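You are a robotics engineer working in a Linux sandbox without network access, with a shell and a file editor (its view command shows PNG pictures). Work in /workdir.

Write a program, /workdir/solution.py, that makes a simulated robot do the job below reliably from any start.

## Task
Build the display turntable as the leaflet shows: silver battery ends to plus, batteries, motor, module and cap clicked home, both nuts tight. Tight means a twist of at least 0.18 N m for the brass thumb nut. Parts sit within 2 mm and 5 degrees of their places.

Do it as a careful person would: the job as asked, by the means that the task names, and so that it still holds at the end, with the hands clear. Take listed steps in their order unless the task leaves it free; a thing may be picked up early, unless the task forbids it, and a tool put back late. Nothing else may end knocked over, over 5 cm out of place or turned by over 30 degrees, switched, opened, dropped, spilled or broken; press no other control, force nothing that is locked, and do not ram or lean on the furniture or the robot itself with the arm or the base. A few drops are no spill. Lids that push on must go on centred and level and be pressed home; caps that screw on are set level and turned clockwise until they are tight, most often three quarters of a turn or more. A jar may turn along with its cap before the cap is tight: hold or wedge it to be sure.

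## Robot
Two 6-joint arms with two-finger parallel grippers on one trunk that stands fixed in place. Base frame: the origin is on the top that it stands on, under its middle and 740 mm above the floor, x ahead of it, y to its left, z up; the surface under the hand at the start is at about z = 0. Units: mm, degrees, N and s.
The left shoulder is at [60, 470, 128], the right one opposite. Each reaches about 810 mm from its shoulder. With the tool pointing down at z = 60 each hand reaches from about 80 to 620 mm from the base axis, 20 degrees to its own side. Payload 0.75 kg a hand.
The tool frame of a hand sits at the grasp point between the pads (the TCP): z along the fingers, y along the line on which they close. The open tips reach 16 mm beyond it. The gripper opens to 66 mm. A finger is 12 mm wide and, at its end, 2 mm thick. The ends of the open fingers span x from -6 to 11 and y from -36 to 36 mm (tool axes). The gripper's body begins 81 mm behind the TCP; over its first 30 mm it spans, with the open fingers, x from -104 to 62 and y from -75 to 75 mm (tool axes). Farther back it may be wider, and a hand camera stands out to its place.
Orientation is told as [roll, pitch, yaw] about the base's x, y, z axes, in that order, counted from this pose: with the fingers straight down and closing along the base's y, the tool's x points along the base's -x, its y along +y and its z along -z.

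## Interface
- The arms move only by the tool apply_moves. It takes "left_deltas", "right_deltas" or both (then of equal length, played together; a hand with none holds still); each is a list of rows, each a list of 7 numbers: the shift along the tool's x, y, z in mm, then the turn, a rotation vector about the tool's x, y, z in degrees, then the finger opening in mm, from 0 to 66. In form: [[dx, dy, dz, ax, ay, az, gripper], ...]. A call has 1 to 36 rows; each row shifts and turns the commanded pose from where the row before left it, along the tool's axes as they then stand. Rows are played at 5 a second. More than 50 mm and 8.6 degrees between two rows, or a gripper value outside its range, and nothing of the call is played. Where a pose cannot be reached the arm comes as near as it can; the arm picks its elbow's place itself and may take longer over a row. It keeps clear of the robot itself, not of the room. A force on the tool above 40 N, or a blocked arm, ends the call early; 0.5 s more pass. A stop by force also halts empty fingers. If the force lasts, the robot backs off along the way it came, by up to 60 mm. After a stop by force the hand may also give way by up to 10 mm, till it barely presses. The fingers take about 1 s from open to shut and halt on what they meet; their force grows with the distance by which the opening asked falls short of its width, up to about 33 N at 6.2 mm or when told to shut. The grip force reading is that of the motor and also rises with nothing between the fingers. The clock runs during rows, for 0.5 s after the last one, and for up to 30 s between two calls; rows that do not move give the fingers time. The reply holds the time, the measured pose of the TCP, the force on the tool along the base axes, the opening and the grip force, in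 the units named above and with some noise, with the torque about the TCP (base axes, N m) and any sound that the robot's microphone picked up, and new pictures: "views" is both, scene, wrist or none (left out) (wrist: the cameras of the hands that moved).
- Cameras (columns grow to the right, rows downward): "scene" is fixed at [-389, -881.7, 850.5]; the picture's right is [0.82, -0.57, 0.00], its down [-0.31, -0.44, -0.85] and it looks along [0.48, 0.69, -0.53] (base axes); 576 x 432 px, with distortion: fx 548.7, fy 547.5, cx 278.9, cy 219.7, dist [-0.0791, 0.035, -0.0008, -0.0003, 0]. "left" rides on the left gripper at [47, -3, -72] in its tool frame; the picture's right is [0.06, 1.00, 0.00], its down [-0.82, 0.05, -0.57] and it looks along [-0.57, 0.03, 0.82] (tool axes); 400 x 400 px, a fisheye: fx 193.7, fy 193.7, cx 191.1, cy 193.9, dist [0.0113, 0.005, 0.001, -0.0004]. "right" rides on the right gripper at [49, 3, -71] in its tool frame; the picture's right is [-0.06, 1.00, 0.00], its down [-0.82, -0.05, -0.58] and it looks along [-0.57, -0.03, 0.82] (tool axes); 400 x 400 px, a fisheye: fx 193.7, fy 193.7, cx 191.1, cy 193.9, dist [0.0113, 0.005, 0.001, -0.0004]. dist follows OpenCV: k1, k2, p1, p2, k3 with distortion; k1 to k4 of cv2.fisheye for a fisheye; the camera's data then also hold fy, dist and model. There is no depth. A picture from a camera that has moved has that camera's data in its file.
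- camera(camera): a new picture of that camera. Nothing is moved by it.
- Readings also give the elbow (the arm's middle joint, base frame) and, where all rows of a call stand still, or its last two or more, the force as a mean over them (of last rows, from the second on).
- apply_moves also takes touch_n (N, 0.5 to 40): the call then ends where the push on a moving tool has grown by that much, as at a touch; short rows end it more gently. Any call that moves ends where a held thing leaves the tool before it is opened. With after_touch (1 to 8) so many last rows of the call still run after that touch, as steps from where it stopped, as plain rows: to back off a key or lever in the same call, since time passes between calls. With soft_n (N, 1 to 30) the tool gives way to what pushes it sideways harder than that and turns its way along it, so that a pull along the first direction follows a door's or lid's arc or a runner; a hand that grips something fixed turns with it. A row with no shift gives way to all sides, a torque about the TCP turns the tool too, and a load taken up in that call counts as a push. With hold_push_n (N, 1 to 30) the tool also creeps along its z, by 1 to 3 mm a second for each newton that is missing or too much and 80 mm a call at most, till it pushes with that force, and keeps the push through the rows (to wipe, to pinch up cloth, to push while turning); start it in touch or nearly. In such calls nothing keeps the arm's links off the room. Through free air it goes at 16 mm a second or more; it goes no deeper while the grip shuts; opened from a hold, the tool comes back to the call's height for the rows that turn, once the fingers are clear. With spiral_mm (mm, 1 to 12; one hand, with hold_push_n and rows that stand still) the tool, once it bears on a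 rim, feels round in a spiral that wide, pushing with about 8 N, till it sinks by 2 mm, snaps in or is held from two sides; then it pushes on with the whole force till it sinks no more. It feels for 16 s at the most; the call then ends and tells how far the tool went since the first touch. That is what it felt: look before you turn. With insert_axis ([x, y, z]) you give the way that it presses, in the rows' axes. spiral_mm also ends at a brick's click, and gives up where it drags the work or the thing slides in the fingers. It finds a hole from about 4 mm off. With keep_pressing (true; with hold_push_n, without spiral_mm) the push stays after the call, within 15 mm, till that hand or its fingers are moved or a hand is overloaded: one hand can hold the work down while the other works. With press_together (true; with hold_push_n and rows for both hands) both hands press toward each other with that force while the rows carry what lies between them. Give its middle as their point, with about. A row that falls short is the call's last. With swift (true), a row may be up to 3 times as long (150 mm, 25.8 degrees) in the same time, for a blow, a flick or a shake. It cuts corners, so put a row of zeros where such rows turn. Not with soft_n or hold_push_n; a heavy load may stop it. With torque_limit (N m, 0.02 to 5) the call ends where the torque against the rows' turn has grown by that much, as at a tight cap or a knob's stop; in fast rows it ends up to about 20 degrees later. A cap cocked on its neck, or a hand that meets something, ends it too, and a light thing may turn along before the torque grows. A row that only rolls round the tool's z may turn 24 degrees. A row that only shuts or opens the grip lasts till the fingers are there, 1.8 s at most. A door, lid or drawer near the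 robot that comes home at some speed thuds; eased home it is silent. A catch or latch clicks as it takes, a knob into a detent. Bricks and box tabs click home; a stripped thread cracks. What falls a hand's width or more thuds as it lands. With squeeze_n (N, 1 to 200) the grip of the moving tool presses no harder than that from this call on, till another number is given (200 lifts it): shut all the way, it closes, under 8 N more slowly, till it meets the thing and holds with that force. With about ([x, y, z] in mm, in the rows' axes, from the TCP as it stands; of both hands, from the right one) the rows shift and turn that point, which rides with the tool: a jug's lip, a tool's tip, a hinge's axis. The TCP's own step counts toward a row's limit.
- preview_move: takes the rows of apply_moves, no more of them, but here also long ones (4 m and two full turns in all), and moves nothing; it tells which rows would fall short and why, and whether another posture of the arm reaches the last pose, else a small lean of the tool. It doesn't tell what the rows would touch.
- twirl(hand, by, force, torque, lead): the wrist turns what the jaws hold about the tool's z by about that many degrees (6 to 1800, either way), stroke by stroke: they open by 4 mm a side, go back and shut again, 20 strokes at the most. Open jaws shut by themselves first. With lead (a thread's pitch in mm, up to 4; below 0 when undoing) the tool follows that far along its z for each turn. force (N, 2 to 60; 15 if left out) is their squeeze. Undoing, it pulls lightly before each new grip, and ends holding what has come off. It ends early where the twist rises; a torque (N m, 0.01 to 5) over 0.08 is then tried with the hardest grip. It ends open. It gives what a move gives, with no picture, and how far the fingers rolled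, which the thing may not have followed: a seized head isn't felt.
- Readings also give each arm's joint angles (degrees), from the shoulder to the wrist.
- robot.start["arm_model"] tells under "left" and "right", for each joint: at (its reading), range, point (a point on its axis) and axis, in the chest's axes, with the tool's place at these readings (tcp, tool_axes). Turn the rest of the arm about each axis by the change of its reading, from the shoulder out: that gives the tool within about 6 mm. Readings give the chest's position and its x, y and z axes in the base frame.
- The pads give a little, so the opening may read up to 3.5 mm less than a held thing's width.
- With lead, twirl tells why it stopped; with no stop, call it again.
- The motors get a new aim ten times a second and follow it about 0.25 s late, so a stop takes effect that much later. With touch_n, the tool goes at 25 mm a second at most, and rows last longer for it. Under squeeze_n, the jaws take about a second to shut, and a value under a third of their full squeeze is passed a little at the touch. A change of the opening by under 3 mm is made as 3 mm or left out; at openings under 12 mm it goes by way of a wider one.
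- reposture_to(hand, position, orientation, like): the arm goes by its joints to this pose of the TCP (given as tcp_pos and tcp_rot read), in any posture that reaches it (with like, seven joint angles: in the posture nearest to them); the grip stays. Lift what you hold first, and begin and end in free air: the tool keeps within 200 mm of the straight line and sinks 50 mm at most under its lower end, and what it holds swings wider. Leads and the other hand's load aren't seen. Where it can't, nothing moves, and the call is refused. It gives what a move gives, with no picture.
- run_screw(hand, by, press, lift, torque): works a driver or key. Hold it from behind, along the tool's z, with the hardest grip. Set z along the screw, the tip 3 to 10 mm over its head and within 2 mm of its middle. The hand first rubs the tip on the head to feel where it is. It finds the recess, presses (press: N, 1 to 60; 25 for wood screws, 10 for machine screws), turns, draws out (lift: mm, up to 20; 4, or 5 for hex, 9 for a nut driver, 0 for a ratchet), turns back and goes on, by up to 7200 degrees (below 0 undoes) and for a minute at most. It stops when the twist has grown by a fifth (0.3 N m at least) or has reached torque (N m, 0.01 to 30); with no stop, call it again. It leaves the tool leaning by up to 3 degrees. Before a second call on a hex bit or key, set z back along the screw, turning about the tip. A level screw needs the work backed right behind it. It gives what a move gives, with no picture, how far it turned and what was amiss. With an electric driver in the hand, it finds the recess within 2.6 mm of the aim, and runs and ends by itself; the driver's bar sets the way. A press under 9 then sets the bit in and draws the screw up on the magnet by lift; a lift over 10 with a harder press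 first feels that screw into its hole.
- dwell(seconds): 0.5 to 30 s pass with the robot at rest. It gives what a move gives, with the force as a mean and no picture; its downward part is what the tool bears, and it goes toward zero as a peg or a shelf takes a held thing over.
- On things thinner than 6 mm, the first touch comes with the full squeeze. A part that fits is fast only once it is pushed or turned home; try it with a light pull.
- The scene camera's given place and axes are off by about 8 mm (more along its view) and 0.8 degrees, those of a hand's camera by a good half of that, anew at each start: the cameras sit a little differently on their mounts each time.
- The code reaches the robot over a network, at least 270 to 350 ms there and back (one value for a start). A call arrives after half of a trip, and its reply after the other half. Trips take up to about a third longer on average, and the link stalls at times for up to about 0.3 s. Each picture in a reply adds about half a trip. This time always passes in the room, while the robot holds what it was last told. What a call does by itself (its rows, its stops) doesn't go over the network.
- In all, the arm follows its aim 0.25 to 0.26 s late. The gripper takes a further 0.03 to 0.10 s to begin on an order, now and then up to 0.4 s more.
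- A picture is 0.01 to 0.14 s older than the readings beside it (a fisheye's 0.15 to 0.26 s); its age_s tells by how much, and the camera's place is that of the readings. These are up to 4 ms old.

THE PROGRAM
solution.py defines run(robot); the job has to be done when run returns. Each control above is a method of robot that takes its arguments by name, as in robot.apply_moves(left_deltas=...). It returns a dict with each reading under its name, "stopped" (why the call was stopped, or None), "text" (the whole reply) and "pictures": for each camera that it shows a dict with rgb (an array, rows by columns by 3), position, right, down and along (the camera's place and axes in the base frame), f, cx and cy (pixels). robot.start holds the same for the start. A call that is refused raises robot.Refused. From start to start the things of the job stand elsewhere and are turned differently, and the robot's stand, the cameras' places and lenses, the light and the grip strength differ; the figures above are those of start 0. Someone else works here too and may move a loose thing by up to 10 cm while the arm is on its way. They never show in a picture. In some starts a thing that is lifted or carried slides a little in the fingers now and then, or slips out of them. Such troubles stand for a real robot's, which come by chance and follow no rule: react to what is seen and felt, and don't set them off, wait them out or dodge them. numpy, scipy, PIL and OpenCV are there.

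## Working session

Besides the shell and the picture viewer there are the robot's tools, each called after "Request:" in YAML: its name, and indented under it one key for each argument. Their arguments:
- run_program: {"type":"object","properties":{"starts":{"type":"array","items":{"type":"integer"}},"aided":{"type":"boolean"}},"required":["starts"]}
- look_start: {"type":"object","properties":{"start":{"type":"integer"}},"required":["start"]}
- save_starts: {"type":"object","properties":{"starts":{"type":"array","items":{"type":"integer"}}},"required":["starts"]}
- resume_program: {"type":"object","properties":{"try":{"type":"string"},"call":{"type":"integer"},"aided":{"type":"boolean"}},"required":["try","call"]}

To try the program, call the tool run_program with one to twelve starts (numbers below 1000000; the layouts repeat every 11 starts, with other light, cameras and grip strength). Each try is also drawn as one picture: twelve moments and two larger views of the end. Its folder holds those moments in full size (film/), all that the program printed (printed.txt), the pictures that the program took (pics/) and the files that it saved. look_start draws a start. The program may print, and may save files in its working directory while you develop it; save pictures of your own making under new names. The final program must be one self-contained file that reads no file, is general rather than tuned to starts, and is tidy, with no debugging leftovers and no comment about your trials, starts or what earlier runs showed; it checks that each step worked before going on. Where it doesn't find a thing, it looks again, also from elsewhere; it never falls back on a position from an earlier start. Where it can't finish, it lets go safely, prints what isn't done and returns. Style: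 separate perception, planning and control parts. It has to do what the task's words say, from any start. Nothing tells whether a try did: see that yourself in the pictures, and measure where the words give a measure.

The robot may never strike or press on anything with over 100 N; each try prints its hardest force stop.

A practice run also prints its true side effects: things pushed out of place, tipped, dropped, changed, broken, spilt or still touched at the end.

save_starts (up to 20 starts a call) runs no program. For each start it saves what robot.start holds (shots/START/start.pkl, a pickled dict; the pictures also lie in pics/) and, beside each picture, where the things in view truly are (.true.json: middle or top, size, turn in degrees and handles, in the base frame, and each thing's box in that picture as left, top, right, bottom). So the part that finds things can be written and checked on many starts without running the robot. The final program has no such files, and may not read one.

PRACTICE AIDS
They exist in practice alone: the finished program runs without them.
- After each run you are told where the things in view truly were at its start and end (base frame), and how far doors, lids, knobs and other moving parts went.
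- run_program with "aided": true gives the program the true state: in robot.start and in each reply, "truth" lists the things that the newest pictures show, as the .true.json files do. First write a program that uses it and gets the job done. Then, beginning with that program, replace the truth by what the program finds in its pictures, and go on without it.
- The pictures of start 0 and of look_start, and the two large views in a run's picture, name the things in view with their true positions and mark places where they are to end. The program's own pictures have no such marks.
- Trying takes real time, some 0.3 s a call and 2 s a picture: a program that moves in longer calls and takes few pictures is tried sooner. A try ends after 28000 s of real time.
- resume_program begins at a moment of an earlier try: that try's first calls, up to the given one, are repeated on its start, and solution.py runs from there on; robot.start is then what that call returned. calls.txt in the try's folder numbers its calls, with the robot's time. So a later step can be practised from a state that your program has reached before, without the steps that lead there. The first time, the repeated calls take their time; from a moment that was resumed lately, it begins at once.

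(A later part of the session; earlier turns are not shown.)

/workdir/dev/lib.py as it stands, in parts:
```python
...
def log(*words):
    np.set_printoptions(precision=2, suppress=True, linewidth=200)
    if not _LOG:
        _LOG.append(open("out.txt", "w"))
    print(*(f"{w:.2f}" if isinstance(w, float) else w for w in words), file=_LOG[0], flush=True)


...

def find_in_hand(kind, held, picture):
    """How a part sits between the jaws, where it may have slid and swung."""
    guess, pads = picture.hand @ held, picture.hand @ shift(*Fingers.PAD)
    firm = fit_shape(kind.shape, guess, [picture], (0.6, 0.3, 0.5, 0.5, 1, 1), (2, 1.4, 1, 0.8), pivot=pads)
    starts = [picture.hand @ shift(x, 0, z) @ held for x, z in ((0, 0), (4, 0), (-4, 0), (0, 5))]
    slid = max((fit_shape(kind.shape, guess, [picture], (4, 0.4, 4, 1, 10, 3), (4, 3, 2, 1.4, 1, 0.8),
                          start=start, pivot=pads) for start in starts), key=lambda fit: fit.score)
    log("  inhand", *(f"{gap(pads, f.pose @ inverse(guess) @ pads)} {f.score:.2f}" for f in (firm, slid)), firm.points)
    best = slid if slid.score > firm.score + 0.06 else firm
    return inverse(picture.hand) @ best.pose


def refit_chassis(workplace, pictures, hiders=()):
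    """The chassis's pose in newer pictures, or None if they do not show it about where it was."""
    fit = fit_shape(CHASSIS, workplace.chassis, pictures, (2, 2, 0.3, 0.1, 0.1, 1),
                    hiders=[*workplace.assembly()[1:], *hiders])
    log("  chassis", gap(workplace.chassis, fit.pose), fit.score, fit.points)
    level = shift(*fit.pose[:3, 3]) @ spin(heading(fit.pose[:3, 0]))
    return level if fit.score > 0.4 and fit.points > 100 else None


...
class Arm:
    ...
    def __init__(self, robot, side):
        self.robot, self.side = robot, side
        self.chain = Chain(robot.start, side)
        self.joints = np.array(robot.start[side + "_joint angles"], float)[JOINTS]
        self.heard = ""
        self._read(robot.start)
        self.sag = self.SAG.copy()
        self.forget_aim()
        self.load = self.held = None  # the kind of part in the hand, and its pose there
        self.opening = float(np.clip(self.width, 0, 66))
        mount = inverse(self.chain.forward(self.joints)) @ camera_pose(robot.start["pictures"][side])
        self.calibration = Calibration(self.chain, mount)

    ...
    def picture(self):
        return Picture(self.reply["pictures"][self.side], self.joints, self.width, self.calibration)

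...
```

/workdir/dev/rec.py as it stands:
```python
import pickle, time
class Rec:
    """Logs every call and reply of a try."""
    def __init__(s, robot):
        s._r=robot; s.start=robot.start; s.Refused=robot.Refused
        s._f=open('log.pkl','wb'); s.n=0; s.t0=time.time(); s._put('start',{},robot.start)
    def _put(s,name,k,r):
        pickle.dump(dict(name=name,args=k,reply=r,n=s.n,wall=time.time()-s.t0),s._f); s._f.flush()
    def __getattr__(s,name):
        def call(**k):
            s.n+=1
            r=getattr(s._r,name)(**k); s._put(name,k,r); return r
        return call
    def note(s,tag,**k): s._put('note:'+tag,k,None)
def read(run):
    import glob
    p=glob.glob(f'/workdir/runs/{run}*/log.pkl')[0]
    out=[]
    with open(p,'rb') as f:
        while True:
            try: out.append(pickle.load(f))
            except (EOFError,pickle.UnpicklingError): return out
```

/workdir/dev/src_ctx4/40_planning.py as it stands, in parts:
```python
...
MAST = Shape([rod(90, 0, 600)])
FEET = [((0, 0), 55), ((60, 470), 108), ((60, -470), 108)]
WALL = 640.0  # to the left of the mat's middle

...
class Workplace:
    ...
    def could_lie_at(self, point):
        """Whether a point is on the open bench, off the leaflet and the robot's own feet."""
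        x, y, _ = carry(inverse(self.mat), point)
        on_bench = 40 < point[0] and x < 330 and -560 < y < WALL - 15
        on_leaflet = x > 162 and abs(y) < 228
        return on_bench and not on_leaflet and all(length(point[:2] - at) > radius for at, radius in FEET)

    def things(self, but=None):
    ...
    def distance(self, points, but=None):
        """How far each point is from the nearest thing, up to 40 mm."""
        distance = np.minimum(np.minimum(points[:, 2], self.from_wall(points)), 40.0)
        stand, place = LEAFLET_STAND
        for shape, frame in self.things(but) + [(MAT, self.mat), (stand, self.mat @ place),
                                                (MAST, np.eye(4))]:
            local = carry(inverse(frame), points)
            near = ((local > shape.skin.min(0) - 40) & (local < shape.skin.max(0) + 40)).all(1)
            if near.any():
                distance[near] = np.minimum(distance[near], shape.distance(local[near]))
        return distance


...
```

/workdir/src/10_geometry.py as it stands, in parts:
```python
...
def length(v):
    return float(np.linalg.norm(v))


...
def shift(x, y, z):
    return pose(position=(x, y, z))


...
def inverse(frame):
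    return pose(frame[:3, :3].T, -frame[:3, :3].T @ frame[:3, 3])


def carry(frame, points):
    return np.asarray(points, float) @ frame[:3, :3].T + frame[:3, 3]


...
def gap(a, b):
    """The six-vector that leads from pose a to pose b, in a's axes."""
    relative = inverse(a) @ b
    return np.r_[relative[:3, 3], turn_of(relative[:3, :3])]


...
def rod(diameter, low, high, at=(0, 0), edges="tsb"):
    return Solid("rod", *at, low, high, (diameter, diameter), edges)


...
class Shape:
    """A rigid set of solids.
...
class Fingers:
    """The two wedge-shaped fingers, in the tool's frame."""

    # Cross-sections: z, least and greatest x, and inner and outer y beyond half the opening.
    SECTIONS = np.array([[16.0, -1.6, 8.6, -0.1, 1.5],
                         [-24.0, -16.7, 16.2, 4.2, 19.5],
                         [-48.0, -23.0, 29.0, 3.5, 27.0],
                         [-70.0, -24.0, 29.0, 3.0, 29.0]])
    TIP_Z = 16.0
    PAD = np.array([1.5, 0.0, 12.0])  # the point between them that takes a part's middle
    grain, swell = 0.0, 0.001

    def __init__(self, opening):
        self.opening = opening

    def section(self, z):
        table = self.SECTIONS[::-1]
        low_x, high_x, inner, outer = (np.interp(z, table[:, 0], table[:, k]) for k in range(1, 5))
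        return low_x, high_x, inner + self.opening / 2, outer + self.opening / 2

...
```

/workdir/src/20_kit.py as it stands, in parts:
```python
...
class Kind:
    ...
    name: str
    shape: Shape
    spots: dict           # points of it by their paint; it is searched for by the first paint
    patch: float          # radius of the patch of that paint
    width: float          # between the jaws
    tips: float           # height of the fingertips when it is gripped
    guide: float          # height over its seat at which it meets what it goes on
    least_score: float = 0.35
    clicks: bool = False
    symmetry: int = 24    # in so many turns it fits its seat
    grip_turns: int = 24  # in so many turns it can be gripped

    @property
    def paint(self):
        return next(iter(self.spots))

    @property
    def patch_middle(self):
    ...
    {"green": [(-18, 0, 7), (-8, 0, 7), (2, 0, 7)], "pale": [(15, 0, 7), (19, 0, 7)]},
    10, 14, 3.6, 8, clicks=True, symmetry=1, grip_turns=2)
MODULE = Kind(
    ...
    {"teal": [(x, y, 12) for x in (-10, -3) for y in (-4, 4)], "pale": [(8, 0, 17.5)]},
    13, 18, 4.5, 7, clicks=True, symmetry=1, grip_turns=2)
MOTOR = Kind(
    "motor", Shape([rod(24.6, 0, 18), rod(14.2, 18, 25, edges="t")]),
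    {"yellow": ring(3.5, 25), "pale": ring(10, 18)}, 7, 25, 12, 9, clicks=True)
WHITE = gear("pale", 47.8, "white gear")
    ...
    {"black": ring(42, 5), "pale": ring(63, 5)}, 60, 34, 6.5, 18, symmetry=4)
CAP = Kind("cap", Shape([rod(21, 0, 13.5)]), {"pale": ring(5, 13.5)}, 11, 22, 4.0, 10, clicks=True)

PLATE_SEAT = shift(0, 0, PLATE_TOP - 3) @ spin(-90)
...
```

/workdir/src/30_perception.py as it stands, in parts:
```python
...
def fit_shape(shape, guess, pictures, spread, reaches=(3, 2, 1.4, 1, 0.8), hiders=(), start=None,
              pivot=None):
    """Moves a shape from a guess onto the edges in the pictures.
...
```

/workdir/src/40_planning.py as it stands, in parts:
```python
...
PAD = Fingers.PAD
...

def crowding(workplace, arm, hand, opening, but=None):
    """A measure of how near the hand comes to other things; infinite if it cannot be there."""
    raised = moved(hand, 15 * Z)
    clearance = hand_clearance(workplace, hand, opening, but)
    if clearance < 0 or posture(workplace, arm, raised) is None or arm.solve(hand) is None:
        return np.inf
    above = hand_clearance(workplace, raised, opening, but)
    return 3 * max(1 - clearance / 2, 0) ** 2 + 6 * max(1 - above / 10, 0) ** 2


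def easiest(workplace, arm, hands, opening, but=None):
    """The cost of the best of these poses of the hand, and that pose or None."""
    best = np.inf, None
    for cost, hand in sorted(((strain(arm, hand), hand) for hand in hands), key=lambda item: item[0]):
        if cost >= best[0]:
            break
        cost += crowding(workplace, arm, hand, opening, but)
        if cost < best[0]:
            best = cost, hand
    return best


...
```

```bash
cd /workdir && cat src/60_crew.py src/70_builder.py dev/m_full.py
```

```text
class Crew:
    """Both arms in the workplace: one works while the other keeps out of its way."""

    def __init__(self, robot):
        self.arms = [Arm(robot, side) for side in ("left", "right")]
        self.workplace = None

    def nearest(self, point):
        return min(self.arms, key=lambda arm: length(point - arm.chain.shoulder))

    def get_clear(self, arm, opening):
        """Lifts a hand till it is in free air, with its fingers as they are and at that opening."""
        widest = max(opening, arm.width)
        heights = np.arange(0, 121, 15)
        height = next((up for up in heights if loaded_clearance(
            self.workplace, arm, moved(arm.hand, up * Z), widest) > (4 if arm.knows_aim else 15)), heights[-1])
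        if height:
            arm.rise(height)
        if not arm.knows_aim:
            arm.reposture(arm.aim)

    def move(self, arm, goal, opening=None, look=False):
        opening = arm.opening if opening is None else opening
        self.get_clear(arm, opening)
        return arm.follow(plan_travel(self.workplace, arm, goal, opening), opening, look)

    def park(self, arm):
        if length((arm.hand - rest_pose(arm))[:3, 3]) > 50:
            self.move(arm, rest_pose(arm))

    def travel(self, arm, goal, opening=None, look=False):
        for other in self.arms:
            if other is not arm:
                self.park(other)
        return self.move(arm, goal, opening, look)

    def view(self, arm, point, offset, roll, lean=(0, 0, 0)):
        """A list with a picture of a point, or an empty one if the arm cannot get there."""
        hand = viewpoint(self.workplace, arm, point, np.array(offset, float), roll, np.array(lean, float))
        try:
            return [] if hand is None else [self.travel(arm, hand, 66, look=True)]
        except Trouble as trouble:
            log("  no view", trouble)
            return []

    def close_views(self, arm, point, large=False):
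        """Pictures of a point from two sides."""
        roll = np.clip(roll_of(arm, arm.hand), -90, 90)
        offsets = [(30, 0, 120), (30, 0, 95)] if large else [(0, 0, 70), (10, 0, 55)]
        pictures = self.view(arm, point, offsets[0], roll)
        for side in (-np.copysign(1, roll), np.copysign(1, roll)):
            if len(pictures) < 2:
                pictures += self.view(arm, point, offsets[1], roll + 85 * side)
        if not pictures:
            raise Trouble(f"the {arm.side} arm gets no view of {point.round()}")
        return pictures


class Scout:
    """Takes the cameras round the workplace and keeps the knowledge of it up to date."""

    # Views of the chassis that tell most about an arm: roll, distance and lean.
    CALIBRATION_VIEWS = [(0, 150, (0, 0, 0)), (70, 140, (0, 0, 0)), (140, 140, (0, 0, 0)),
                         (30, 170, (0, 14, 0)), (0, 130, (20, 0, 0)), (0, 130, (-20, 0, 0)),
                         (-30, 120, (0, -24, 0)), (-70, 140, (0, 0, 0)), (-140, 140, (0, 0, 0))]

    def __init__(self, crew):
        self.crew = crew

    @property
    def workplace(self):
        return self.crew.workplace

    def get_bearings(self):
        """Calibrates both arms on the chassis and gives them one frame."""
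        left, right = self.crew.arms
        for arm in (left, right):
            self._learn_fingers(arm, arm.picture())
            arm.reposture(arm.solve(rest_pose(arm)))
        for arm in (right, left):
            self._calibrate(arm)
        right.chain.relocate(left.calibration.chassis @ inverse(right.calibration.chassis))

    @staticmethod
    def _learn_fingers(arm, picture):
        fit = find_fingers(picture)
        if fit:
            arm.calibration.add_fingers(picture, fit)
            arm.calibration.solve()

    def _calibrate(self, arm):
        calibration, side = arm.calibration, np.sign(arm.chain.shoulder[1])
        self._learn_fingers(arm, arm.play([], 66, still=3, look=True))
        for x, y in ((340, 90), (330, 20), (260, 60), (400, 160), (260, 160)):
            hand = aimed(arm, np.array([x, y * side, BOARD_TOP]), (35, 0, 200), 25 * side)
            while arm.chain.stretch(hand) > 0.97:
                hand = moved(hand, -10 * outward(arm, hand[:3, 3]))
            picture = arm.go(hand, look=True)
            fit = search_chassis(picture, chassis_guesses(picture))
            if fit:
                break
        else:
            raise Trouble(f"the {arm.side} hand's camera does not find the chassis")
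        calibration.add_chassis(picture, fit)
        calibration.solve()
        for roll, distance, lean in self.CALIBRATION_VIEWS:
            self.crew.workplace = Workplace(calibration.chassis)
            for picture in self.crew.view(arm, carry(calibration.chassis, DECK * Z), (35, 0, distance), roll, lean):
                if not calibration.finger_views:
                    self._learn_fingers(arm, picture)
                    picture.locate(calibration)
                fit = (search_chassis(picture, [calibration.chassis])
                       or search_chassis(picture, chassis_guesses(picture)))
                if fit:
                    calibration.add_chassis(picture, fit)
                    calibration.solve()
        log("calibrated", arm.side, calibration.values, len(calibration.chassis_views), len(calibration.finger_views))
        if len(calibration.chassis_views) < 4 or not calibration.finger_views:
            raise Trouble(f"the {arm.side} arm could not be calibrated")
        self.crew.workplace = Workplace(calibration.chassis)
        if arm.side == "right":
            self.crew.park(arm)

    def survey(self, stagger=0.0):
        """Looks over the whole bench for the parts that are still needed."""
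        points, pictures = survey_points(self.workplace, stagger), []
        for arm in self.crew.arms:
            share = [point for point in points if self.crew.nearest(point) is arm]
            for point in share[::1 if arm.side == "left" else -1]:
                pictures += self.crew.view(arm, point, (20, 0, 155), 60 * stagger)
        self.workplace.loose = []
        self.workplace.note(take_stock(self.workplace, pictures, [kind for kind, _ in LEAFLET]))
        log("SURVEY", len(pictures), [(p.kind.name, p.position.round().tolist(), round(p.score, 2)) for p in self.workplace.loose])

    def look_around(self, kind, point):
        """Searches the surroundings of a point for a kind of part."""
        arm, pictures = self.crew.nearest(point), []
        for roll, offset in ((-110, (-10, 0, 125)), (0, (-10, 0, 125)), (110, (-10, 0, 125))):
            pictures += self.crew.view(arm, point, offset, roll)
        self.workplace.note(take_stock(self.workplace, pictures, [kind]))

    def inspect(self, arm, part):
        """Takes a close look at a part and its neighbours; returns the part as it is now."""
        kind, spot = part.kind, part.middle
        pictures = self.crew.close_views(arm, part.position + kind.height * Z, kind.radius > 50)
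        kinds = {other.kind for other in self.workplace.loose if length(other.middle - spot) < 220}
        found = take_stock(self.workplace, pictures, kinds, spot)
        log("  inspect", arm.side, [(p.kind.name, p.position.round(1).tolist(), round(tilt_of(p.pose)), round(p.score, 2)) for p in found])
        self.workplace.forget(part)
        self.workplace.note(found)
        same = [other for other in found if other.kind is kind and length(other.middle - spot) < 30]
        if not same:
            if not any(other.kind is kind or other.overlaps(part) for other in found) and part.score > 0.45:
                self.look_around(kind, spot)
            raise Trouble(f"the {kind.name} is not where it was seen")
        return max(same, key=lambda other: other.score)

    def check_chassis(self, pictures, hiders=()):
        """Follows small shifts of the chassis; tells whether the pictures show it."""
        chassis = refit_chassis(self.workplace, pictures, hiders)
        if chassis is not None:
            self.workplace.move_chassis(chassis)
        return chassis is not None

    def is_seated(self, arm, kind, seat):
        """Whether a close look shows a part in its seat."""
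        top = carry(self.workplace.chassis @ seat, kind.height * Z)
        pictures = self.crew.close_views(arm, top, kind.radius > 50)
        self.check_chassis(pictures, [(kind.shape, self.workplace.chassis @ seat)])
        fit = find_in_seat(self.workplace, kind, seat, pictures)
        error = gap(self.workplace.chassis @ seat, fit.pose)
        return fit.score > 0.3 and length(error[:3]) < 2.5 and length(error[3:]) < 6

    def square_turn(self):
        """How the square that takes the platter is turned on the chassis."""
        gear = next(part for part in self.workplace.built if part.kind is RED)
        top = carry(gear.pose, 48 * Z)
        pictures = self.crew.close_views(self.crew.nearest(top), top)
        self.check_chassis(pictures)
        return spin(heading((inverse(self.workplace.chassis) @ find_square(gear.pose, pictures))[:3, 0]))
class Handler:
    """Picks parts up, brings them to places and lets them go."""

    # Where to try, in mm from the aim, when a part does not go on.
    PECKS = [0 * X, 0 * X, *(1.3 * circle(6)[[0, 3, 1, 4, 2, 5]]), *(2.6 * circle(8))]

    def __init__(self, crew, scout):
        self.crew, self.scout = crew, scout

    @property
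    def workplace(self):
        return self.crew.workplace

    def pick(self, arm, part, grip):
        kind, workplace = part.kind, self.workplace
        hover = within_reach(workplace, arm, moved(part.pose @ grip, 45 * Z))
        opening = widest_opening(workplace, hover, kind, (30, 20, 14, 9), part)
        self._follow_part(part, self.crew.travel(arm, hover, opening, look=True))
        goal = part.pose @ grip
        arm.go(moved(goal, 20 * Z), widest_opening(workplace, goal, kind, (16, 12, 9), part), stride=14)
        arm.approach(goal, PAD, Z, (14, 8, 3, 0))
        self._follow_part(part, arm.look())
        goal = part.pose @ grip
        miss = carry(inverse(arm.hand) @ goal, PAD) - PAD
        log("  miss", miss, arm.force)
        if abs(miss[2]) > 3.5:
            raise Trouble(f"the fingers do not get down to the {kind.name}")
        if abs(miss[0]) > 1.5 or abs(miss[1]) > 2.5:
            arm.steer(goal, PAD, 0 * Z, by_wrist=True)
        before = inverse(arm.hand) @ part.pose
        opening = arm.opening
        arm.set_opening(0)
        picture = arm.look()
        log("  closed", arm.width, arm.squeeze, arm.force)
        if not -3.5 < arm.width - kind.width < 1.5:
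            arm.set_opening(opening)
            raise Trouble(f"the fingers missed the {kind.name}")
        workplace.forget(part)
        arm.load, arm.held = kind, find_in_hand(kind, squared_up(kind, before), picture)
        self.check_load(arm, arm.rise(30, look=True))

    @staticmethod
    def _follow_part(part, picture):
        seen = track(part, picture)
        if seen is None:
            raise Trouble(f"the {part.kind.name} has moved")
        part.pose = seen

    @staticmethod
    def check_load(arm, picture):
        """Makes sure that the part is still in the hand, and finds how it sits there."""
        if arm.has_lost_load():
            raise Trouble(f"the {arm.load.name} has slipped out")
        arm.held = find_in_hand(arm.load, arm.held, picture)

    def bring(self, arm, target, symmetry, height):
        """Takes the load to some height over a target; returns the turn of the target it chose."""
        kind = arm.load
        hands = [turned @ inverse(arm.held) for turned in turns_of(target, symmetry)]
        goal = easiest(self.workplace, arm, hands, kind.width + 4)[1]
        if goal is None:
            raise Trouble(f"the {kind.name} cannot be put there as it is held")
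        target = goal @ arm.held
        picture = self.crew.travel(arm, within_reach(self.workplace, arm, moved(goal, height * Z)), look=True)
        self.check_load(arm, picture)
        return target, picture

    def put_down(self, arm, spot):
        """Stands the load on a free spot."""
        kind = arm.load
        target, _ = self.bring(arm, spot, 24, 28)
        goal, point = target @ inverse(arm.held), arm.held[:3, 3]
        arm.approach(goal, point, Z, (18, 11, 6))
        arm.heard = ""
        arm.lower(goal, point, 2.5, enough=-6)
        place = arm.hand @ arm.held
        self.release(arm)
        self.workplace.note([Part(kind, shift(*place[:2, 3], spot[2, 3]) @ spin(heading(place[:3, 0])))])

    def release(self, arm):
        opening = widest_opening(self.workplace, arm.hand, arm.load, (16, 12, 9, 6))
        arm.load = None
        arm.relax()
        arm.set_opening(opening)
        arm.rise(30)

    def insert(self, arm, seat, standing_off=0.0):
        """Puts the load into its seat on the chassis, or on it if it stands off by so much."""
        kind, workplace = arm.load, self.workplace
        target, picture = self.bring(arm, workplace.chassis @ seat, kind.symmetry,
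                                     kind.guide + (32 if kind.radius > 50 else 24))
        seat = inverse(workplace.chassis) @ target
        self.scout.check_chassis([picture], [(kind.shape, arm.hand @ arm.held)])
        for count, peck in enumerate(self.PECKS):
            arm.approach(workplace.chassis @ seat @ inverse(arm.held), arm.held[:3, 3], Z,
                         kind.guide + np.array((20, 15, 11) if count == 0 else (11,)))
            self.check_load(arm, arm.look())
            goal, point = moved(workplace.chassis @ seat, peck) @ inverse(arm.held), arm.held[:3, 3]
            arm.approach(goal, point, Z, kind.guide + np.array((8.5, 6.5, 4.5, 3, 1.5)))
            log("  at", carry(arm.hand, point) - carry(goal, point))
            arm.heard = ""
            height = arm.lower(goal, point, 3, standing_off - (3 if kind.clicks or standing_off else 1))
            if kind.clicks and height < kind.guide - 1.5 or kind.clicks and count % 2:
                height = arm.lower(goal, point, 28, -4)
            self.check_load(arm, arm.look())
            error = gap(workplace.chassis @ seat, arm.hand @ arm.held)
            log("  down", height, error, arm.heard)
            if "snap" in arm.heard if kind.clicks else error[2] < standing_off + 2.5 and length(error[:2]) < 3:
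                return self.release(arm)
            arm.rise(max(kind.guide + 14 - height, 4))
        raise Trouble(f"the {kind.name} does not go into its place")


class NutDriver:
    """Turns a thumb nut down its stud with the wrist, and tight."""

    STROKE = 300.0       # degrees
    SINKS = 0.8          # mm a stroke
    START = 6.0          # mm over the plate, where the thread takes the nut
    TIGHT = 0.31         # N m as read; a third of it is the wrist's own friction
    GRIP = np.array([0.0, 0.0, Fingers.TIP_Z + NUT.tips])  # the nut's underside, from the tool

    def __init__(self, crew, seat):
        self.crew, self.foot = crew, carry(crew.workplace.chassis, seat[:3, 3])
        self.arm = crew.nearest(self.foot)

    def hand_at(self, height, roll):
        return aimed(self.arm, self.foot + height * Z, self.GRIP, roll)

    def come_down(self, height, roll):
        arm, goal = self.arm, self.hand_at(height, roll)
        hover = within_reach(self.crew.workplace, arm, moved(goal, 26 * Z))
        self.crew.travel(arm, hover, NUT.width + 14)
        arm.approach(goal, self.GRIP, Z, (16, 12, 7, 2))

    def grip(self, height):
        arm = self.arm
        arm.settle(self.hand_at(height, roll_of(arm, arm.hand)), self.GRIP)
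        arm.set_opening(0)
        if not -3.5 < arm.width - NUT.width < 1.5:
            self.let_go()
            raise Trouble("the fingers missed the nut")
        arm.play([arm.joints + arm.sag + arm.bearing_down(5, self.GRIP)])

    def let_go(self):
        self.arm.play([self.arm.joints + self.arm.sag], NUT.width + 9, still=2)

    def run_down(self, height):
        """Turns the nut till it meets resistance."""
        arm = self.arm
        self.come_down(height, self.STROKE / 2)
        for _ in range(12):
            self.grip(height)
            arm.roll(self.STROKE, rate=23 if height > 2 else 12, torque_limit=0.08)
            snug = bool(arm.reply["stopped"])
            log("  stroke", height, carry(arm.hand, self.GRIP) - self.foot, arm.joints[5], arm.torque[2], arm.width, snug)
            self.let_go()
            if snug:
                return arm.rise(20)
            height = max(height - self.SINKS, 0.3)
            arm.roll(-self.STROKE)
        arm.rise(20)
        raise Trouble("the nut does not run down its thread")

    def tighten(self):
        """Short twists, since the hand would roll off a nut that no longer turns."""
        arm, firm = self.arm, 0
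        self.come_down(0.3, 30)
        for _ in range(8):
            self.grip(0.3)
            arm.roll(12, rate=4)
            twists = [arm.torque[2]]
            for _ in range(2):
                arm.play([])
                twists.append(arm.torque[2])
            log("  twist", twists, (arm.aim - arm.joints) @ arm.chain.clockwise, carry(arm.hand, self.GRIP) - self.foot, arm.width)
            firm += np.mean(twists) > self.TIGHT
            self.let_go()
            if firm == 2:
                return arm.rise(20)
        arm.rise(20)
        raise Trouble("the nut does not get tight")


class Builder:
    """Works through the leaflet, step by step."""

    ATTEMPTS = 10

    def __init__(self, robot):
        self.crew = Crew(robot)
        self.scout = Scout(self.crew)
        self.handler = Handler(self.crew, self.scout)
        self.steps = list(LEAFLET)
        self.surveys = 0

    @property
    def workplace(self):
        return self.crew.workplace

    def build(self):
        self.scout.get_bearings()
        self.scout.survey()
        while self.steps:
            self.install(*self.steps[0])
            self.steps.pop(0)

    def install(self, kind, seat):
        if kind is PLATTER:
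            seat = seat @ self.scout.square_turn()
        for _ in range(self.ATTEMPTS):
            try:
                if self.attempt(kind, seat):
                    break
            except Trouble as trouble:
                print(f"{kind.name}: {trouble}")
                log("TROUBLE", kind.name, trouble)
                self.empty_hands()
        else:
            raise Trouble(f"the {kind.name} could not be fitted")
        self.workplace.built.append(Part(kind, self.workplace.chassis @ seat))
        self.workplace.loose = [part for part in self.workplace.loose if self.workplace.needed(part.kind)]

    def attempt(self, kind, seat):
        """Takes a part toward its seat; tells whether it is now fitted."""
        arm, part = self.choose(kind, seat)
        part = self.scout.inspect(arm, part)
        way = plan_delivery(self.workplace, arm, self.crew.arms, part, self.workplace.chassis @ seat)
        log("PLAN", kind.name, arm.side, way.cost, way.grip is not None and angle_between(way.grip[:3, 2], -Z), way.stopover is not None and way.stopover[:3, 3])
        if way.grip is None:
            raise Trouble(f"no way to grip the {kind.name} is free")
        self.handler.pick(arm, part, way.grip)
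        if way.stopover is not None:
            self.handler.put_down(arm, way.stopover)
            return False
        self.handler.insert(arm, seat, NutDriver.START if kind is NUT else 0.0)
        if kind is NUT:
            driver = NutDriver(self.crew, seat)
            driver.run_down(driver.START)
            driver.tighten()
            arm = driver.arm
        if not self.scout.is_seated(arm, kind, seat):
            log("NOT SEATED?")
        return True

    def choose(self, kind, seat):
        """The arm and the part that suit a step best."""
        for _ in range(2):
            if not self.workplace.candidates(kind):
                self.surveys += 1
                self.scout.survey(stagger=(0.0, 1.0, -1.0, 0.5)[self.surveys % 4])
        pairs = [(arm, part) for part in self.workplace.candidates(kind) for arm in self.crew.arms]
        if not pairs:
            raise Trouble(f"no {kind.name} is to be seen")
        target = self.workplace.chassis @ seat

        def cost(pair):
            arm, part = pair
            direct = plan_carry(self.workplace, arm, part, target, kind.symmetry, 2 * RELAY_COST).cost
            return min(direct, RELAY_COST + 1 + length(part.position - arm.chain.shoulder) / 200)

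        return min(pairs, key=cost)

    def empty_hands(self):
        """After a trouble: notes where a lost part fell, and puts down one that is still held."""
        for arm in self.crew.arms:
            if arm.has_lost_load():
                below = (arm.hand @ arm.held)[:3, 3] * (X + Y)
                self.workplace.loose.append(Part(arm.load, shift(*below[:2], self.workplace.floor(below))))
                log("LOST", arm.load.name, arm.hand[:3, 3], carry(inverse(self.workplace.chassis), below))
                arm.load = None
            elif arm.load:
                self.handler.put_down(arm, free_spots(self.workplace, Part(arm.load, arm.hand), [arm])[0])

    def withdraw(self):
        self.empty_hands()
        for arm in self.crew.arms:
            self.crew.park(arm)


def run(robot):
    builder = Builder(robot)
    try:
        builder.build()
    except (Trouble, robot.Refused) as trouble:
        print(f"Stopped: {trouble}.")
        print("Not done:", ", ".join(kind.name for kind, _ in builder.steps))
    if builder.workplace:
        builder.withdraw()
from rec import Rec
import pickle, json, glob, time, traceback
WORDS={'battery':BATTERY,'module':MODULE,'motor':MOTOR,'white':WHITE,'yellow':YELLOW,'blue':BLUE,'red d':RED,'top plate':PLATE,'nut':NUT,'ball':BALL,'platter':PLATTER,'cap':CAP}
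class Pk(pickle.Pickler):
    def persistent_id(s,o):
        if isinstance(o,Kind): return ('kind',o.name)
        if isinstance(o,Rec): return ('robot',)
        if isinstance(o,type) and o.__name__ in globals() and globals()[o.__name__] is o and o is not Rec and o.__module__==Kind.__module__: return ('class',o.__name__)
    def reducer_override(s,o):
        if type(o).__module__==Kind.__module__ and not isinstance(o,type) and hasattr(o,'__dict__'):
            d={k:v for k,v in o.__dict__.items() if k not in('_slopes','clear')}|({'_slopes':{}} if isinstance(o,Picture) else {})
            return object.__new__,(type(o),),d
        return NotImplemented
def load(robot,run,tag):
    class U(pickle.Unpickler):
        def persistent_load(s,i): return robot if i[0]=='robot' else globals()[i[1]] if i[0]=='class' else [k for k in WORDS.values() if k.name==i[1]][0]
    return U(open(glob.glob(f'/workdir/runs/{run}*/state_{tag}.pkl')[0],'rb')).load()
_install=Builder.install; _run=run; T0=time.time()
def install(self,kind,seat):
    robot=self.crew.arms[0].robot; i=len(LEAFLET)-len(self.steps)
    with open(f'state_{i}.pkl','wb') as f: Pk(f).dump(self)
    log('STEP',i,kind.name,'call',robot.n,'sim',max(a.reply['time_s'] for a in self.crew.arms),'wall',time.time()-T0,'cpu',time.process_time())
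    _install(self,kind,seat)
Builder.install=install
_take=Arm.take; KNOWN=('time_s','left_','right_','chest','left joints','right joints','pictures','truth')
def take(self,reply):
    _take(self,reply)
    x=[l for l in reply['text'].splitlines() if not l.startswith(KNOWN)]
    if x and x!=['heard: snap']: log('  !!',self.robot.n,x,self.hand[:3,3],self.width)
Arm.take=take
_check=Handler.check_load
def check_load(arm,picture):
    _check(arm,picture); k=arm.load
    T=[t for t in arm.reply.get('truth') or [] if any(w in t['name'] and v is k for w,v in WORDS.items())]
    log('    pic',arm.robot.n,'held',arm.held[:3,3],'tilt',tilt_of(arm.hand@arm.held),'w',arm.width,[(t['centre'],t['tilt']) for t in T if abs(t['centre'][2]-arm.hand[2,3])<28 and length(np.subtract(t['centre'],arm.hand[:3,3]))<50])
Handler.check_load=staticmethod(check_load)
RESUME=None
def run(robot):
    robot=Rec(robot)
    try:
        if RESUME:
            b=load(robot,*RESUME)
            while b.steps: b.install(*b.steps[0]); b.steps.pop(0)
            b.withdraw()
        else: _run(robot)
    except Exception: log(traceback.format_exc()); print(traceback.format_exc()[-600:])
    log('END',robot.n,time.time()-T0)
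```

```bash
cd /workdir && cat dev/dbg.py dev/tools.py dev/t43.py build.py
```

```text
"""helpers for full runs: R=Run('029_start14'); R.pic(n) -> Picture of call n; R.w(step)"""
from tools import *
import glob,pickle,lib
KINDS={k.name:k for k,_ in LEAFLET}
class U(pickle.Unpickler):
    def persistent_load(s,i): return None if i[0]=='robot' else getattr(lib,i[1]) if i[0]=='class' else KINDS[i[1]]
class Run:
    def __init__(s,run,lo=0,hi=10**9):
        s.dir=glob.glob(f'/workdir/runs/{run}*')[0]; s.log={}
        with open(s.dir+'/log.pkl','rb') as f:
            while True:
                try: e=pickle.load(f)
                except (EOFError,pickle.UnpicklingError): break
                if lo<=e['n']<=hi and e['reply']: s.log[e['n']]=e
                if e['n']>hi: break
        s.b=s.state(min(int(p.split('_')[-1][:-4]) for p in glob.glob(s.dir+'/state_*.pkl')))
        s.arms={a.side:a for a in s.b.crew.arms}
    def state(s,i): return U(open(f'{s.dir}/state_{i}.pkl','rb')).load()
    def w(s,i): return s.state(i).crew.workplace
    def pic(s,n):
        r=s.log[n]['reply']; side=[k for k in r['pictures'] if k in s.arms][0]; a=s.arms[side]; a._read(r); p=a.picture(); p.side=side; p.n=n; p.truth=r.get('truth'); return p
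    def pics(s,lo=0,hi=10**9): return [s.pic(n) for n,e in s.log.items() if lo<=n<=hi and n and e['reply'].get('pictures')]
    def hand(s,n,side): a=s.arms[side]; a._read(s.log[n]['reply']); return a.hand
from lib import *
import lib, rec, pickle, time
np.set_printoptions(precision=2,suppress=True,linewidth=200)
class Fake:
    def __init__(s,start): s.start=start
def pictures_of(log):
    """arms, [(side, Picture, entry)]"""
    arms={s:Arm(Fake(log[0]['reply']),s) for s in('left','right')};out=[]
    for e in log:
        r=e['reply']
        if not r or 'left_tcp_pos' not in r: continue
        for s,c in r['pictures'].items():
            if s in arms:
                a=arms[s];a._read(r);out.append((s,Picture(c,a.joints,a.width,a.calibration),e))
    return arms,out
def draw(p,items,k=3,crop=True,size=None,pad=25):
    im=cv2.resize(p.rgb,None,fx=k,fy=k,interpolation=cv2.INTER_CUBIC);U=[]
    for it,col in zip(items,[(255,0,255),(0,255,0),(0,255,255),(255,255,0)]*9):
        sh,fr=it[:2];c=visible_contour(sh,fr,p,it[2] if len(it)>2 else ());uv=p.project(carry(fr,c[0]));U.append(uv)
        for a in uv: cv2.circle(im,tuple(((a+.5)*k-.5).round().astype(int)),1 if k>4 else 0,col,-1)
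    if crop and len(U[0]):
        m=(U[0].min(0)+U[0].max(0))/2*k;h=int((np.ptp(U[0],axis=0).max()/2+pad)*k)
        im=cv2.getRectSubPix(im,(2*h,2*h),(float(round(m[0]))+.5,float(round(m[1]))+.5))
    return cv2.resize(im,(size,size),interpolation=cv2.INTER_AREA) if size else im
def sheet(ims,cols,path='/workdir/pics/a.png'):
    ims=list(ims)
    while len(ims)%cols: ims.append(ims[0]*0)
    cv2.imwrite(path,np.vstack([np.hstack(ims[i:i+cols]) for i in range(0,len(ims),cols)])[:,:,::-1])
def label(im,t):
    im=np.ascontiguousarray(im);cv2.putText(im,t,(2,13),0,.45,(0,0,0),3);cv2.putText(im,t,(2,13),0,.45,(255,255,255),1);return im
def calibrated(run):
    """arms, pictures with the note of their call; calibration redone from 'calib' pictures"""
    import os
    log=rec.read(run);arms,P=pictures_of(log)
    notes={e['n']:e for e in log if e['name'].startswith('note')}
    cache=f'/workdir/dev/cal_{run}.pkl'
    if os.path.exists(cache): vals=pickle.load(open(cache,'rb'))
    else:
        vals={}
        for side,a in arms.items():
            c=a.calibration;ps=[(p,e) for s,p,e in P if s==side]
            f=find_fingers(ps[0][0]);c.add_fingers(ps[0][0],f);c.solve()
            for p,e in ps:
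                if notes.get(e['n'],{}).get('name')!='note:calib': continue
                p.locate(c)
                f=(c.chassis_views and search_chassis(p,[c.chassis])) or search_chassis(p,chassis_guesses(p))
                if f: c.add_chassis(p,f);c.solve()
            vals[side]=c.values
        pickle.dump(vals,open(cache,'wb'))
    out=[]
    for s,a in arms.items(): a.calibration.adopt(vals[s])
    for s,p,e in P:
        p.locate(arms[s].calibration);p.side=s;p.n=e['n'];n=notes.get(e['n'],{})
        p.tag=n.get('name','note:')[5:];p.thing=n.get('args',{}).get('thing');p.truth=e['reply'].get('truth');out.append(p)
    return arms,out
def crop(p,point,mm,size):
    uv=p.project(np.array(point,float));h=mm/length(p.eye-point)*p.focal[0]
    k=size/(2*h);M=np.array([[k,0,size/2-k*uv[0]],[0,k,size/2-k*uv[1]]])
    return cv2.warpAffine(p.rgb,M,(size,size),flags=cv2.INTER_CUBIC)
def uncache(ps):
    for p in ps:
        p._slopes={}
        for k in('light','tone','paints'): p.__dict__.pop(k,None)
def ground_view(p,centre,size,height,scale):
    pts,px=p.plan(centre,size,height,scale); return cv2.remap(p.rgb,px,None,cv2.INTER_LINEAR),px,pts
def finger_mask(p): return p.clear
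from dbg import *
import sys
R=Run(sys.argv[1],int(sys.argv[2]),int(sys.argv[3])); side=sys.argv[4]; a=R.arms[side]
for n,e in R.log.items():
    r=e['reply']; h=R.hand(n,side); T=r.get('truth') or []
    rows=e['args'].get(side+'_deltas')
    print(n,r['time_s'],len(rows) if rows else e['name'],np.sum(rows,0)[:6].round(1) if rows else '',rows and rows[-1][6],carry(h,(0,0,20)).round(1),'j5 %.1f'%a.joints[5],'w',a.width,'F',a.force,'T',a.torque,[(t['centre'],t['yaw']) for t in T if ('nut' in t['name'] and t['centre'][2]>60) or 'chassis' in t['name']])
"""build.py [dev_main.py]: concatenates src/*.py into solution.py (with a dev main appended) and dev/lib.py"""
import glob,sys
text='\n\n'.join(open(f).read() for f in sorted(glob.glob('/workdir/src/*.py')))
open('/workdir/dev/lib.py','w').write(text)
if len(sys.argv)>1: text+='\n\nimport sys; sys.path.insert(0,"/workdir/dev")\n'+open(sys.argv[1]).read()
open('/workdir/solution.py','w').write(text)
```

```bash
cd /workdir
python3 - <<'EOF'
import re
def sub(path, old, new, count=1):
    s=open(path).read()
    assert s.count(old)>=1, (path, old)
    assert count!=1 or s.count(old)==1, (path, old, s.count(old))
    open(path,'w').write(s.replace(old,new))
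open('/workdir/dev/ed.py','w').write('''def sub(path, old, new, count=1):
    path='/workdir/src/'+path+'.py' if '/' not in path else path
    s=open(path).read()
    assert s.count(old)>=1, (path, old)
    assert count!=1 or s.count(old)==1, (path, old, s.count(old))
    open(path,'w').write(s.replace(old,new))
def block(path, start, end, new):
    """replaces from `start` up to (not including) `end`"""
    path='/workdir/src/'+path+'.py' if '/' not in path else path
    s=open(path).read()
    assert s.count(start)==1, (start, s.count(start))
    i=s.index(start); j=len(s) if end is None else s.index(end,i+len(start))
    open(path,'w').write(s[:i]+new+s[j:])
''')
EOF
cd dev && python3 - <<'EOF'
from ed import *
sub('10_geometry','''    PAD = np.array([1.5, 0.0, 12.0])  # the point between them that takes a part's middle
''','''    PAD = np.array([1.5, 0.0, 12.0])  # the point between them that takes a part's middle
    TIP = np.array([3.5, 0.0, TIP_Z])  # the point with which they press when shut
''')
sub('20_kit','''    clicks: bool = False
''','''    crown: tuple = None   # where it is pressed, if it has to click home
''')
sub('20_kit','''    @property
    def is_round(self):''','''    @property
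    def clicks(self):
        return self.crown is not None

    @property
    def is_round(self):''')
sub('20_kit','10, 14, 3.6, 8, clicks=True,','10, 14, 3.6, 8, crown=(0, 0, 14),')
sub('20_kit','13, 18, 4.5, 7, clicks=True,','13, 18, 4.5, 7, crown=(-7, 0, 14.6),')
sub('20_kit','7, 25, 12, 9, clicks=True)','7, 25, 12, 9, crown=(0, 0, 25))')
sub('20_kit','11, 22, 4.0, 10, clicks=True)','11, 22, 4.0, 10,\n           crown=(0, 0, 13.5))')
sub('25_workplace','''FEET = [((0, 0), 55), ((60, 470), 108), ((60, -470), 108)]
''','''PEDESTAL = Shape([rod(128, 0, 215), rod(210, 0, 30)])
ROBOT_BODY = [(MAST, np.eye(4)), (PEDESTAL, shift(60, 470, 0)), (PEDESTAL, shift(60, -470, 0))]
''')
sub('25_workplace','''        return on_bench and not on_leaflet and all(length(point[:2] - at) > radius for at, radius in FEET)
''','''        on_robot = any(shape.distance(carry(inverse(frame), [point * (X + Y)])) < 4 for shape, frame in ROBOT_BODY)
        return on_bench and not on_leaflet and not on_robot
''')
sub('25_workplace','''(MAST, np.eye(4))]

    def room''','''*ROBOT_BODY]

    def room''')
block('35_finding','def find_in_hand','def refit_chassis','''def find_in_hand(kind, grasp, picture):
    """How a part sits between the jaws, and whether it has slid or swung from that grasp."""
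    guess, pads = picture.hand @ grasp, picture.hand @ shift(*Fingers.PAD)
    firm = fit_shape(kind.shape, guess, [picture], (0.6, 0.3, 0.5, 0.5, 1, 1), (2, 1.4, 1, 0.8), pivot=pads)
    starts = [picture.hand @ shift(x, 0, z) @ grasp for x, z in ((0, 0), (4, 0), (-4, 0), (0, 5))]
    slid = max((fit_shape(kind.shape, guess, [picture], (4, 0.4, 4, 1, 10, 3), (4, 3, 2, 1.4, 1, 0.8),
                          start=start, pivot=pads) for start in starts), key=lambda fit: fit.score)
    log("  inhand", *(f"{gap(pads, f.pose @ inverse(guess) @ pads)} {f.score:.2f}" for f in (firm, slid)), firm.points)
    has_slid = slid.score > max(firm.score + 0.08, 0.4)
    return inverse(picture.hand) @ (slid if has_slid else firm).pose, has_slid


''')
sub('40_planning','''def crowding(workplace, arm, hand, opening, but=None):''','''def crowding(workplace, arm, hand, opening, but=None, slack=0.0):''')
sub('40_planning','if clearance < 0 or posture','if clearance < -slack or posture')
sub('40_planning','def easiest(workplace, arm, hands, opening, but=None):','def easiest(workplace, arm, hands, opening, but=None, slack=0.0):')
sub('40_planning','cost += crowding(workplace, arm, hand, opening, but)','cost += crowding(workplace, arm, hand, opening, but, slack)')
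sub('50_control','''        self.load = self.held = None  # the kind of part in the hand, and its pose there
''','''        self.load = None               # the kind of part in the hand
        self.grasp = self.held = None  # its pose there: as it was gripped, and as last seen
''')
EOF
grep -n "slack" ../src/40_planning.py; sed -n 1,12p ../runs/029_start17*/out.txt | cut -c1-300; grep -n "twist\|stroke" ../runs/029_start17*/out.txt | cut -c1-200 | head -40
```

```text
98:def crowding(workplace, arm, hand, opening, but=None, slack=0.0):
102:    if clearance < -slack or posture(workplace, arm, raised) is None or arm.solve(hand) is None:
108:def easiest(workplace, arm, hands, opening, but=None, slack=0.0):
114:        cost += crowding(workplace, arm, hand, opening, but, slack)
calibrated right [  0.     0.17   0.05  -0.76  -0.22   0.29   1.4   -0.5   -6.81  -0.06   0.27   0.18 315.41 -41.39  -0.13] 10 2
calibrated left [  0.     0.62  -0.78  -2.96  -2.45  -2.03   4.22   3.34   3.64   0.09   0.07   0.14 330.86 -33.72   0.7 ] 10 2
SURVEY 16 [('platter', [388.0, -259.0, 10.0], np.float64(0.81)), ('red gear', [364.0, -385.0, 10.0], np.float64(0.68)), ('blue gear', [234.0, -305.0, 10.0], np.float64(0.73)), ('top plate', [387.0, 243.0, 13.0], np.float64(0.72)), ('white gear', [226.0, -429.0, 10.0], np.float64(0.7)), ('battery', [
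STEP 0 battery call 42 sim 167.10 wall 95.70 cpu 21.88
  inspect left [('battery', [238.3, 338.9, 10.3], 0, np.float64(0.64)), ('battery', [223.9, 271.9, 10.0], 0, np.float64(0.58)), ('ball', [179.6, 339.5, 8.9], 0, np.float64(0.57)), ('ball', [291.4, 365.5, 11.4], 0, np.float64(0.55))]
PLAN battery left 1.50 7.00 False
  track [ 0.12 -0.08 -0.04  0.   -0.16  0.23] 0.71 0.71 119
  track [ 0.29 -0.16  0.03 -0.   -0.04 -0.33] 0.70 0.70 119
  miss [-0.65 -0.12 -0.48] [0.6  0.98 2.05]
  closed 12.90 30.40 [ 2.29 -0.72  2.14]
  inhand [-0.05 -0.02 -0.1  -0.01 -0.43  0.39] 0.68 [ 0.04 -0.02 -0.09 -0.   -1.31  0.39] 0.68 91
  inhand [ 0.05  0.07 -0.11  0.01 -0.54 -0.33] 0.70 [ 1.61  0.12 -2.44 -0.01  2.48 -0.29] 0.65 91
384:  stroke 6.00 [-0.87  0.73  5.07] -148.42 0.09 24.80 False
385:  stroke 5.20 [0.07 0.67 4.11] -148.61 0.13 24.80 False
386:  stroke 4.40 [-0.69  0.83  3.66] -149.28 0.11 24.80 False
387:  stroke 3.60 [-0.05  0.77  3.2 ] -149.93 0.12 24.80 False
388:  stroke 2.80 [-0.34  0.88  2.81] -149.85 0.11 24.80 False
389:  stroke 2.00 [0.19 0.41 1.84] -150.18 0.08 24.80 False
390:  stroke 1.20 [0.49 0.22 1.34] -150.30 0.02 24.80 False
392:  stroke 0.40 [-1.32  0.89  1.13] 55.93 -0.13 24.80 True
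393:  twist [np.float64(0.37), np.float64(0.3), np.float64(0.19)] 0.56 [-1.12  1.42  0.26] 24.10
394:  twist [np.float64(0.2), np.float64(0.14), np.float64(0.15)] 0.20 [0.02 0.35 0.27] 24.80
395:  twist [np.float64(0.18), np.float64(0.1), np.float64(0.06)] 0.44 [-0.62  0.39  0.24] 24.40
396:  twist [np.float64(0.27), np.float64(0.21), np.float64(0.18)] 0.50 [-0.84 -0.19 -0.75] 24.80
397:  twist [np.float64(0.13), np.float64(0.06), np.float64(0.0)] 0.01 [-2.2   1.27  0.28] 24.80
398:  twist [np.float64(0.37), np.float64(0.24), np.float64(0.18)] 0.81 [-3.28  0.14 -0.37] 24.40
399:  twist [np.float64(0.28), np.float64(0.17), np.float64(0.15)] 0.35 [-4.95  0.26 -1.02] 24.80
400:  twist [np.float64(0.11), np.float64(0.1), np.float64(0.05)] 0.18 [-5.84  1.1   0.19] 24.40
```

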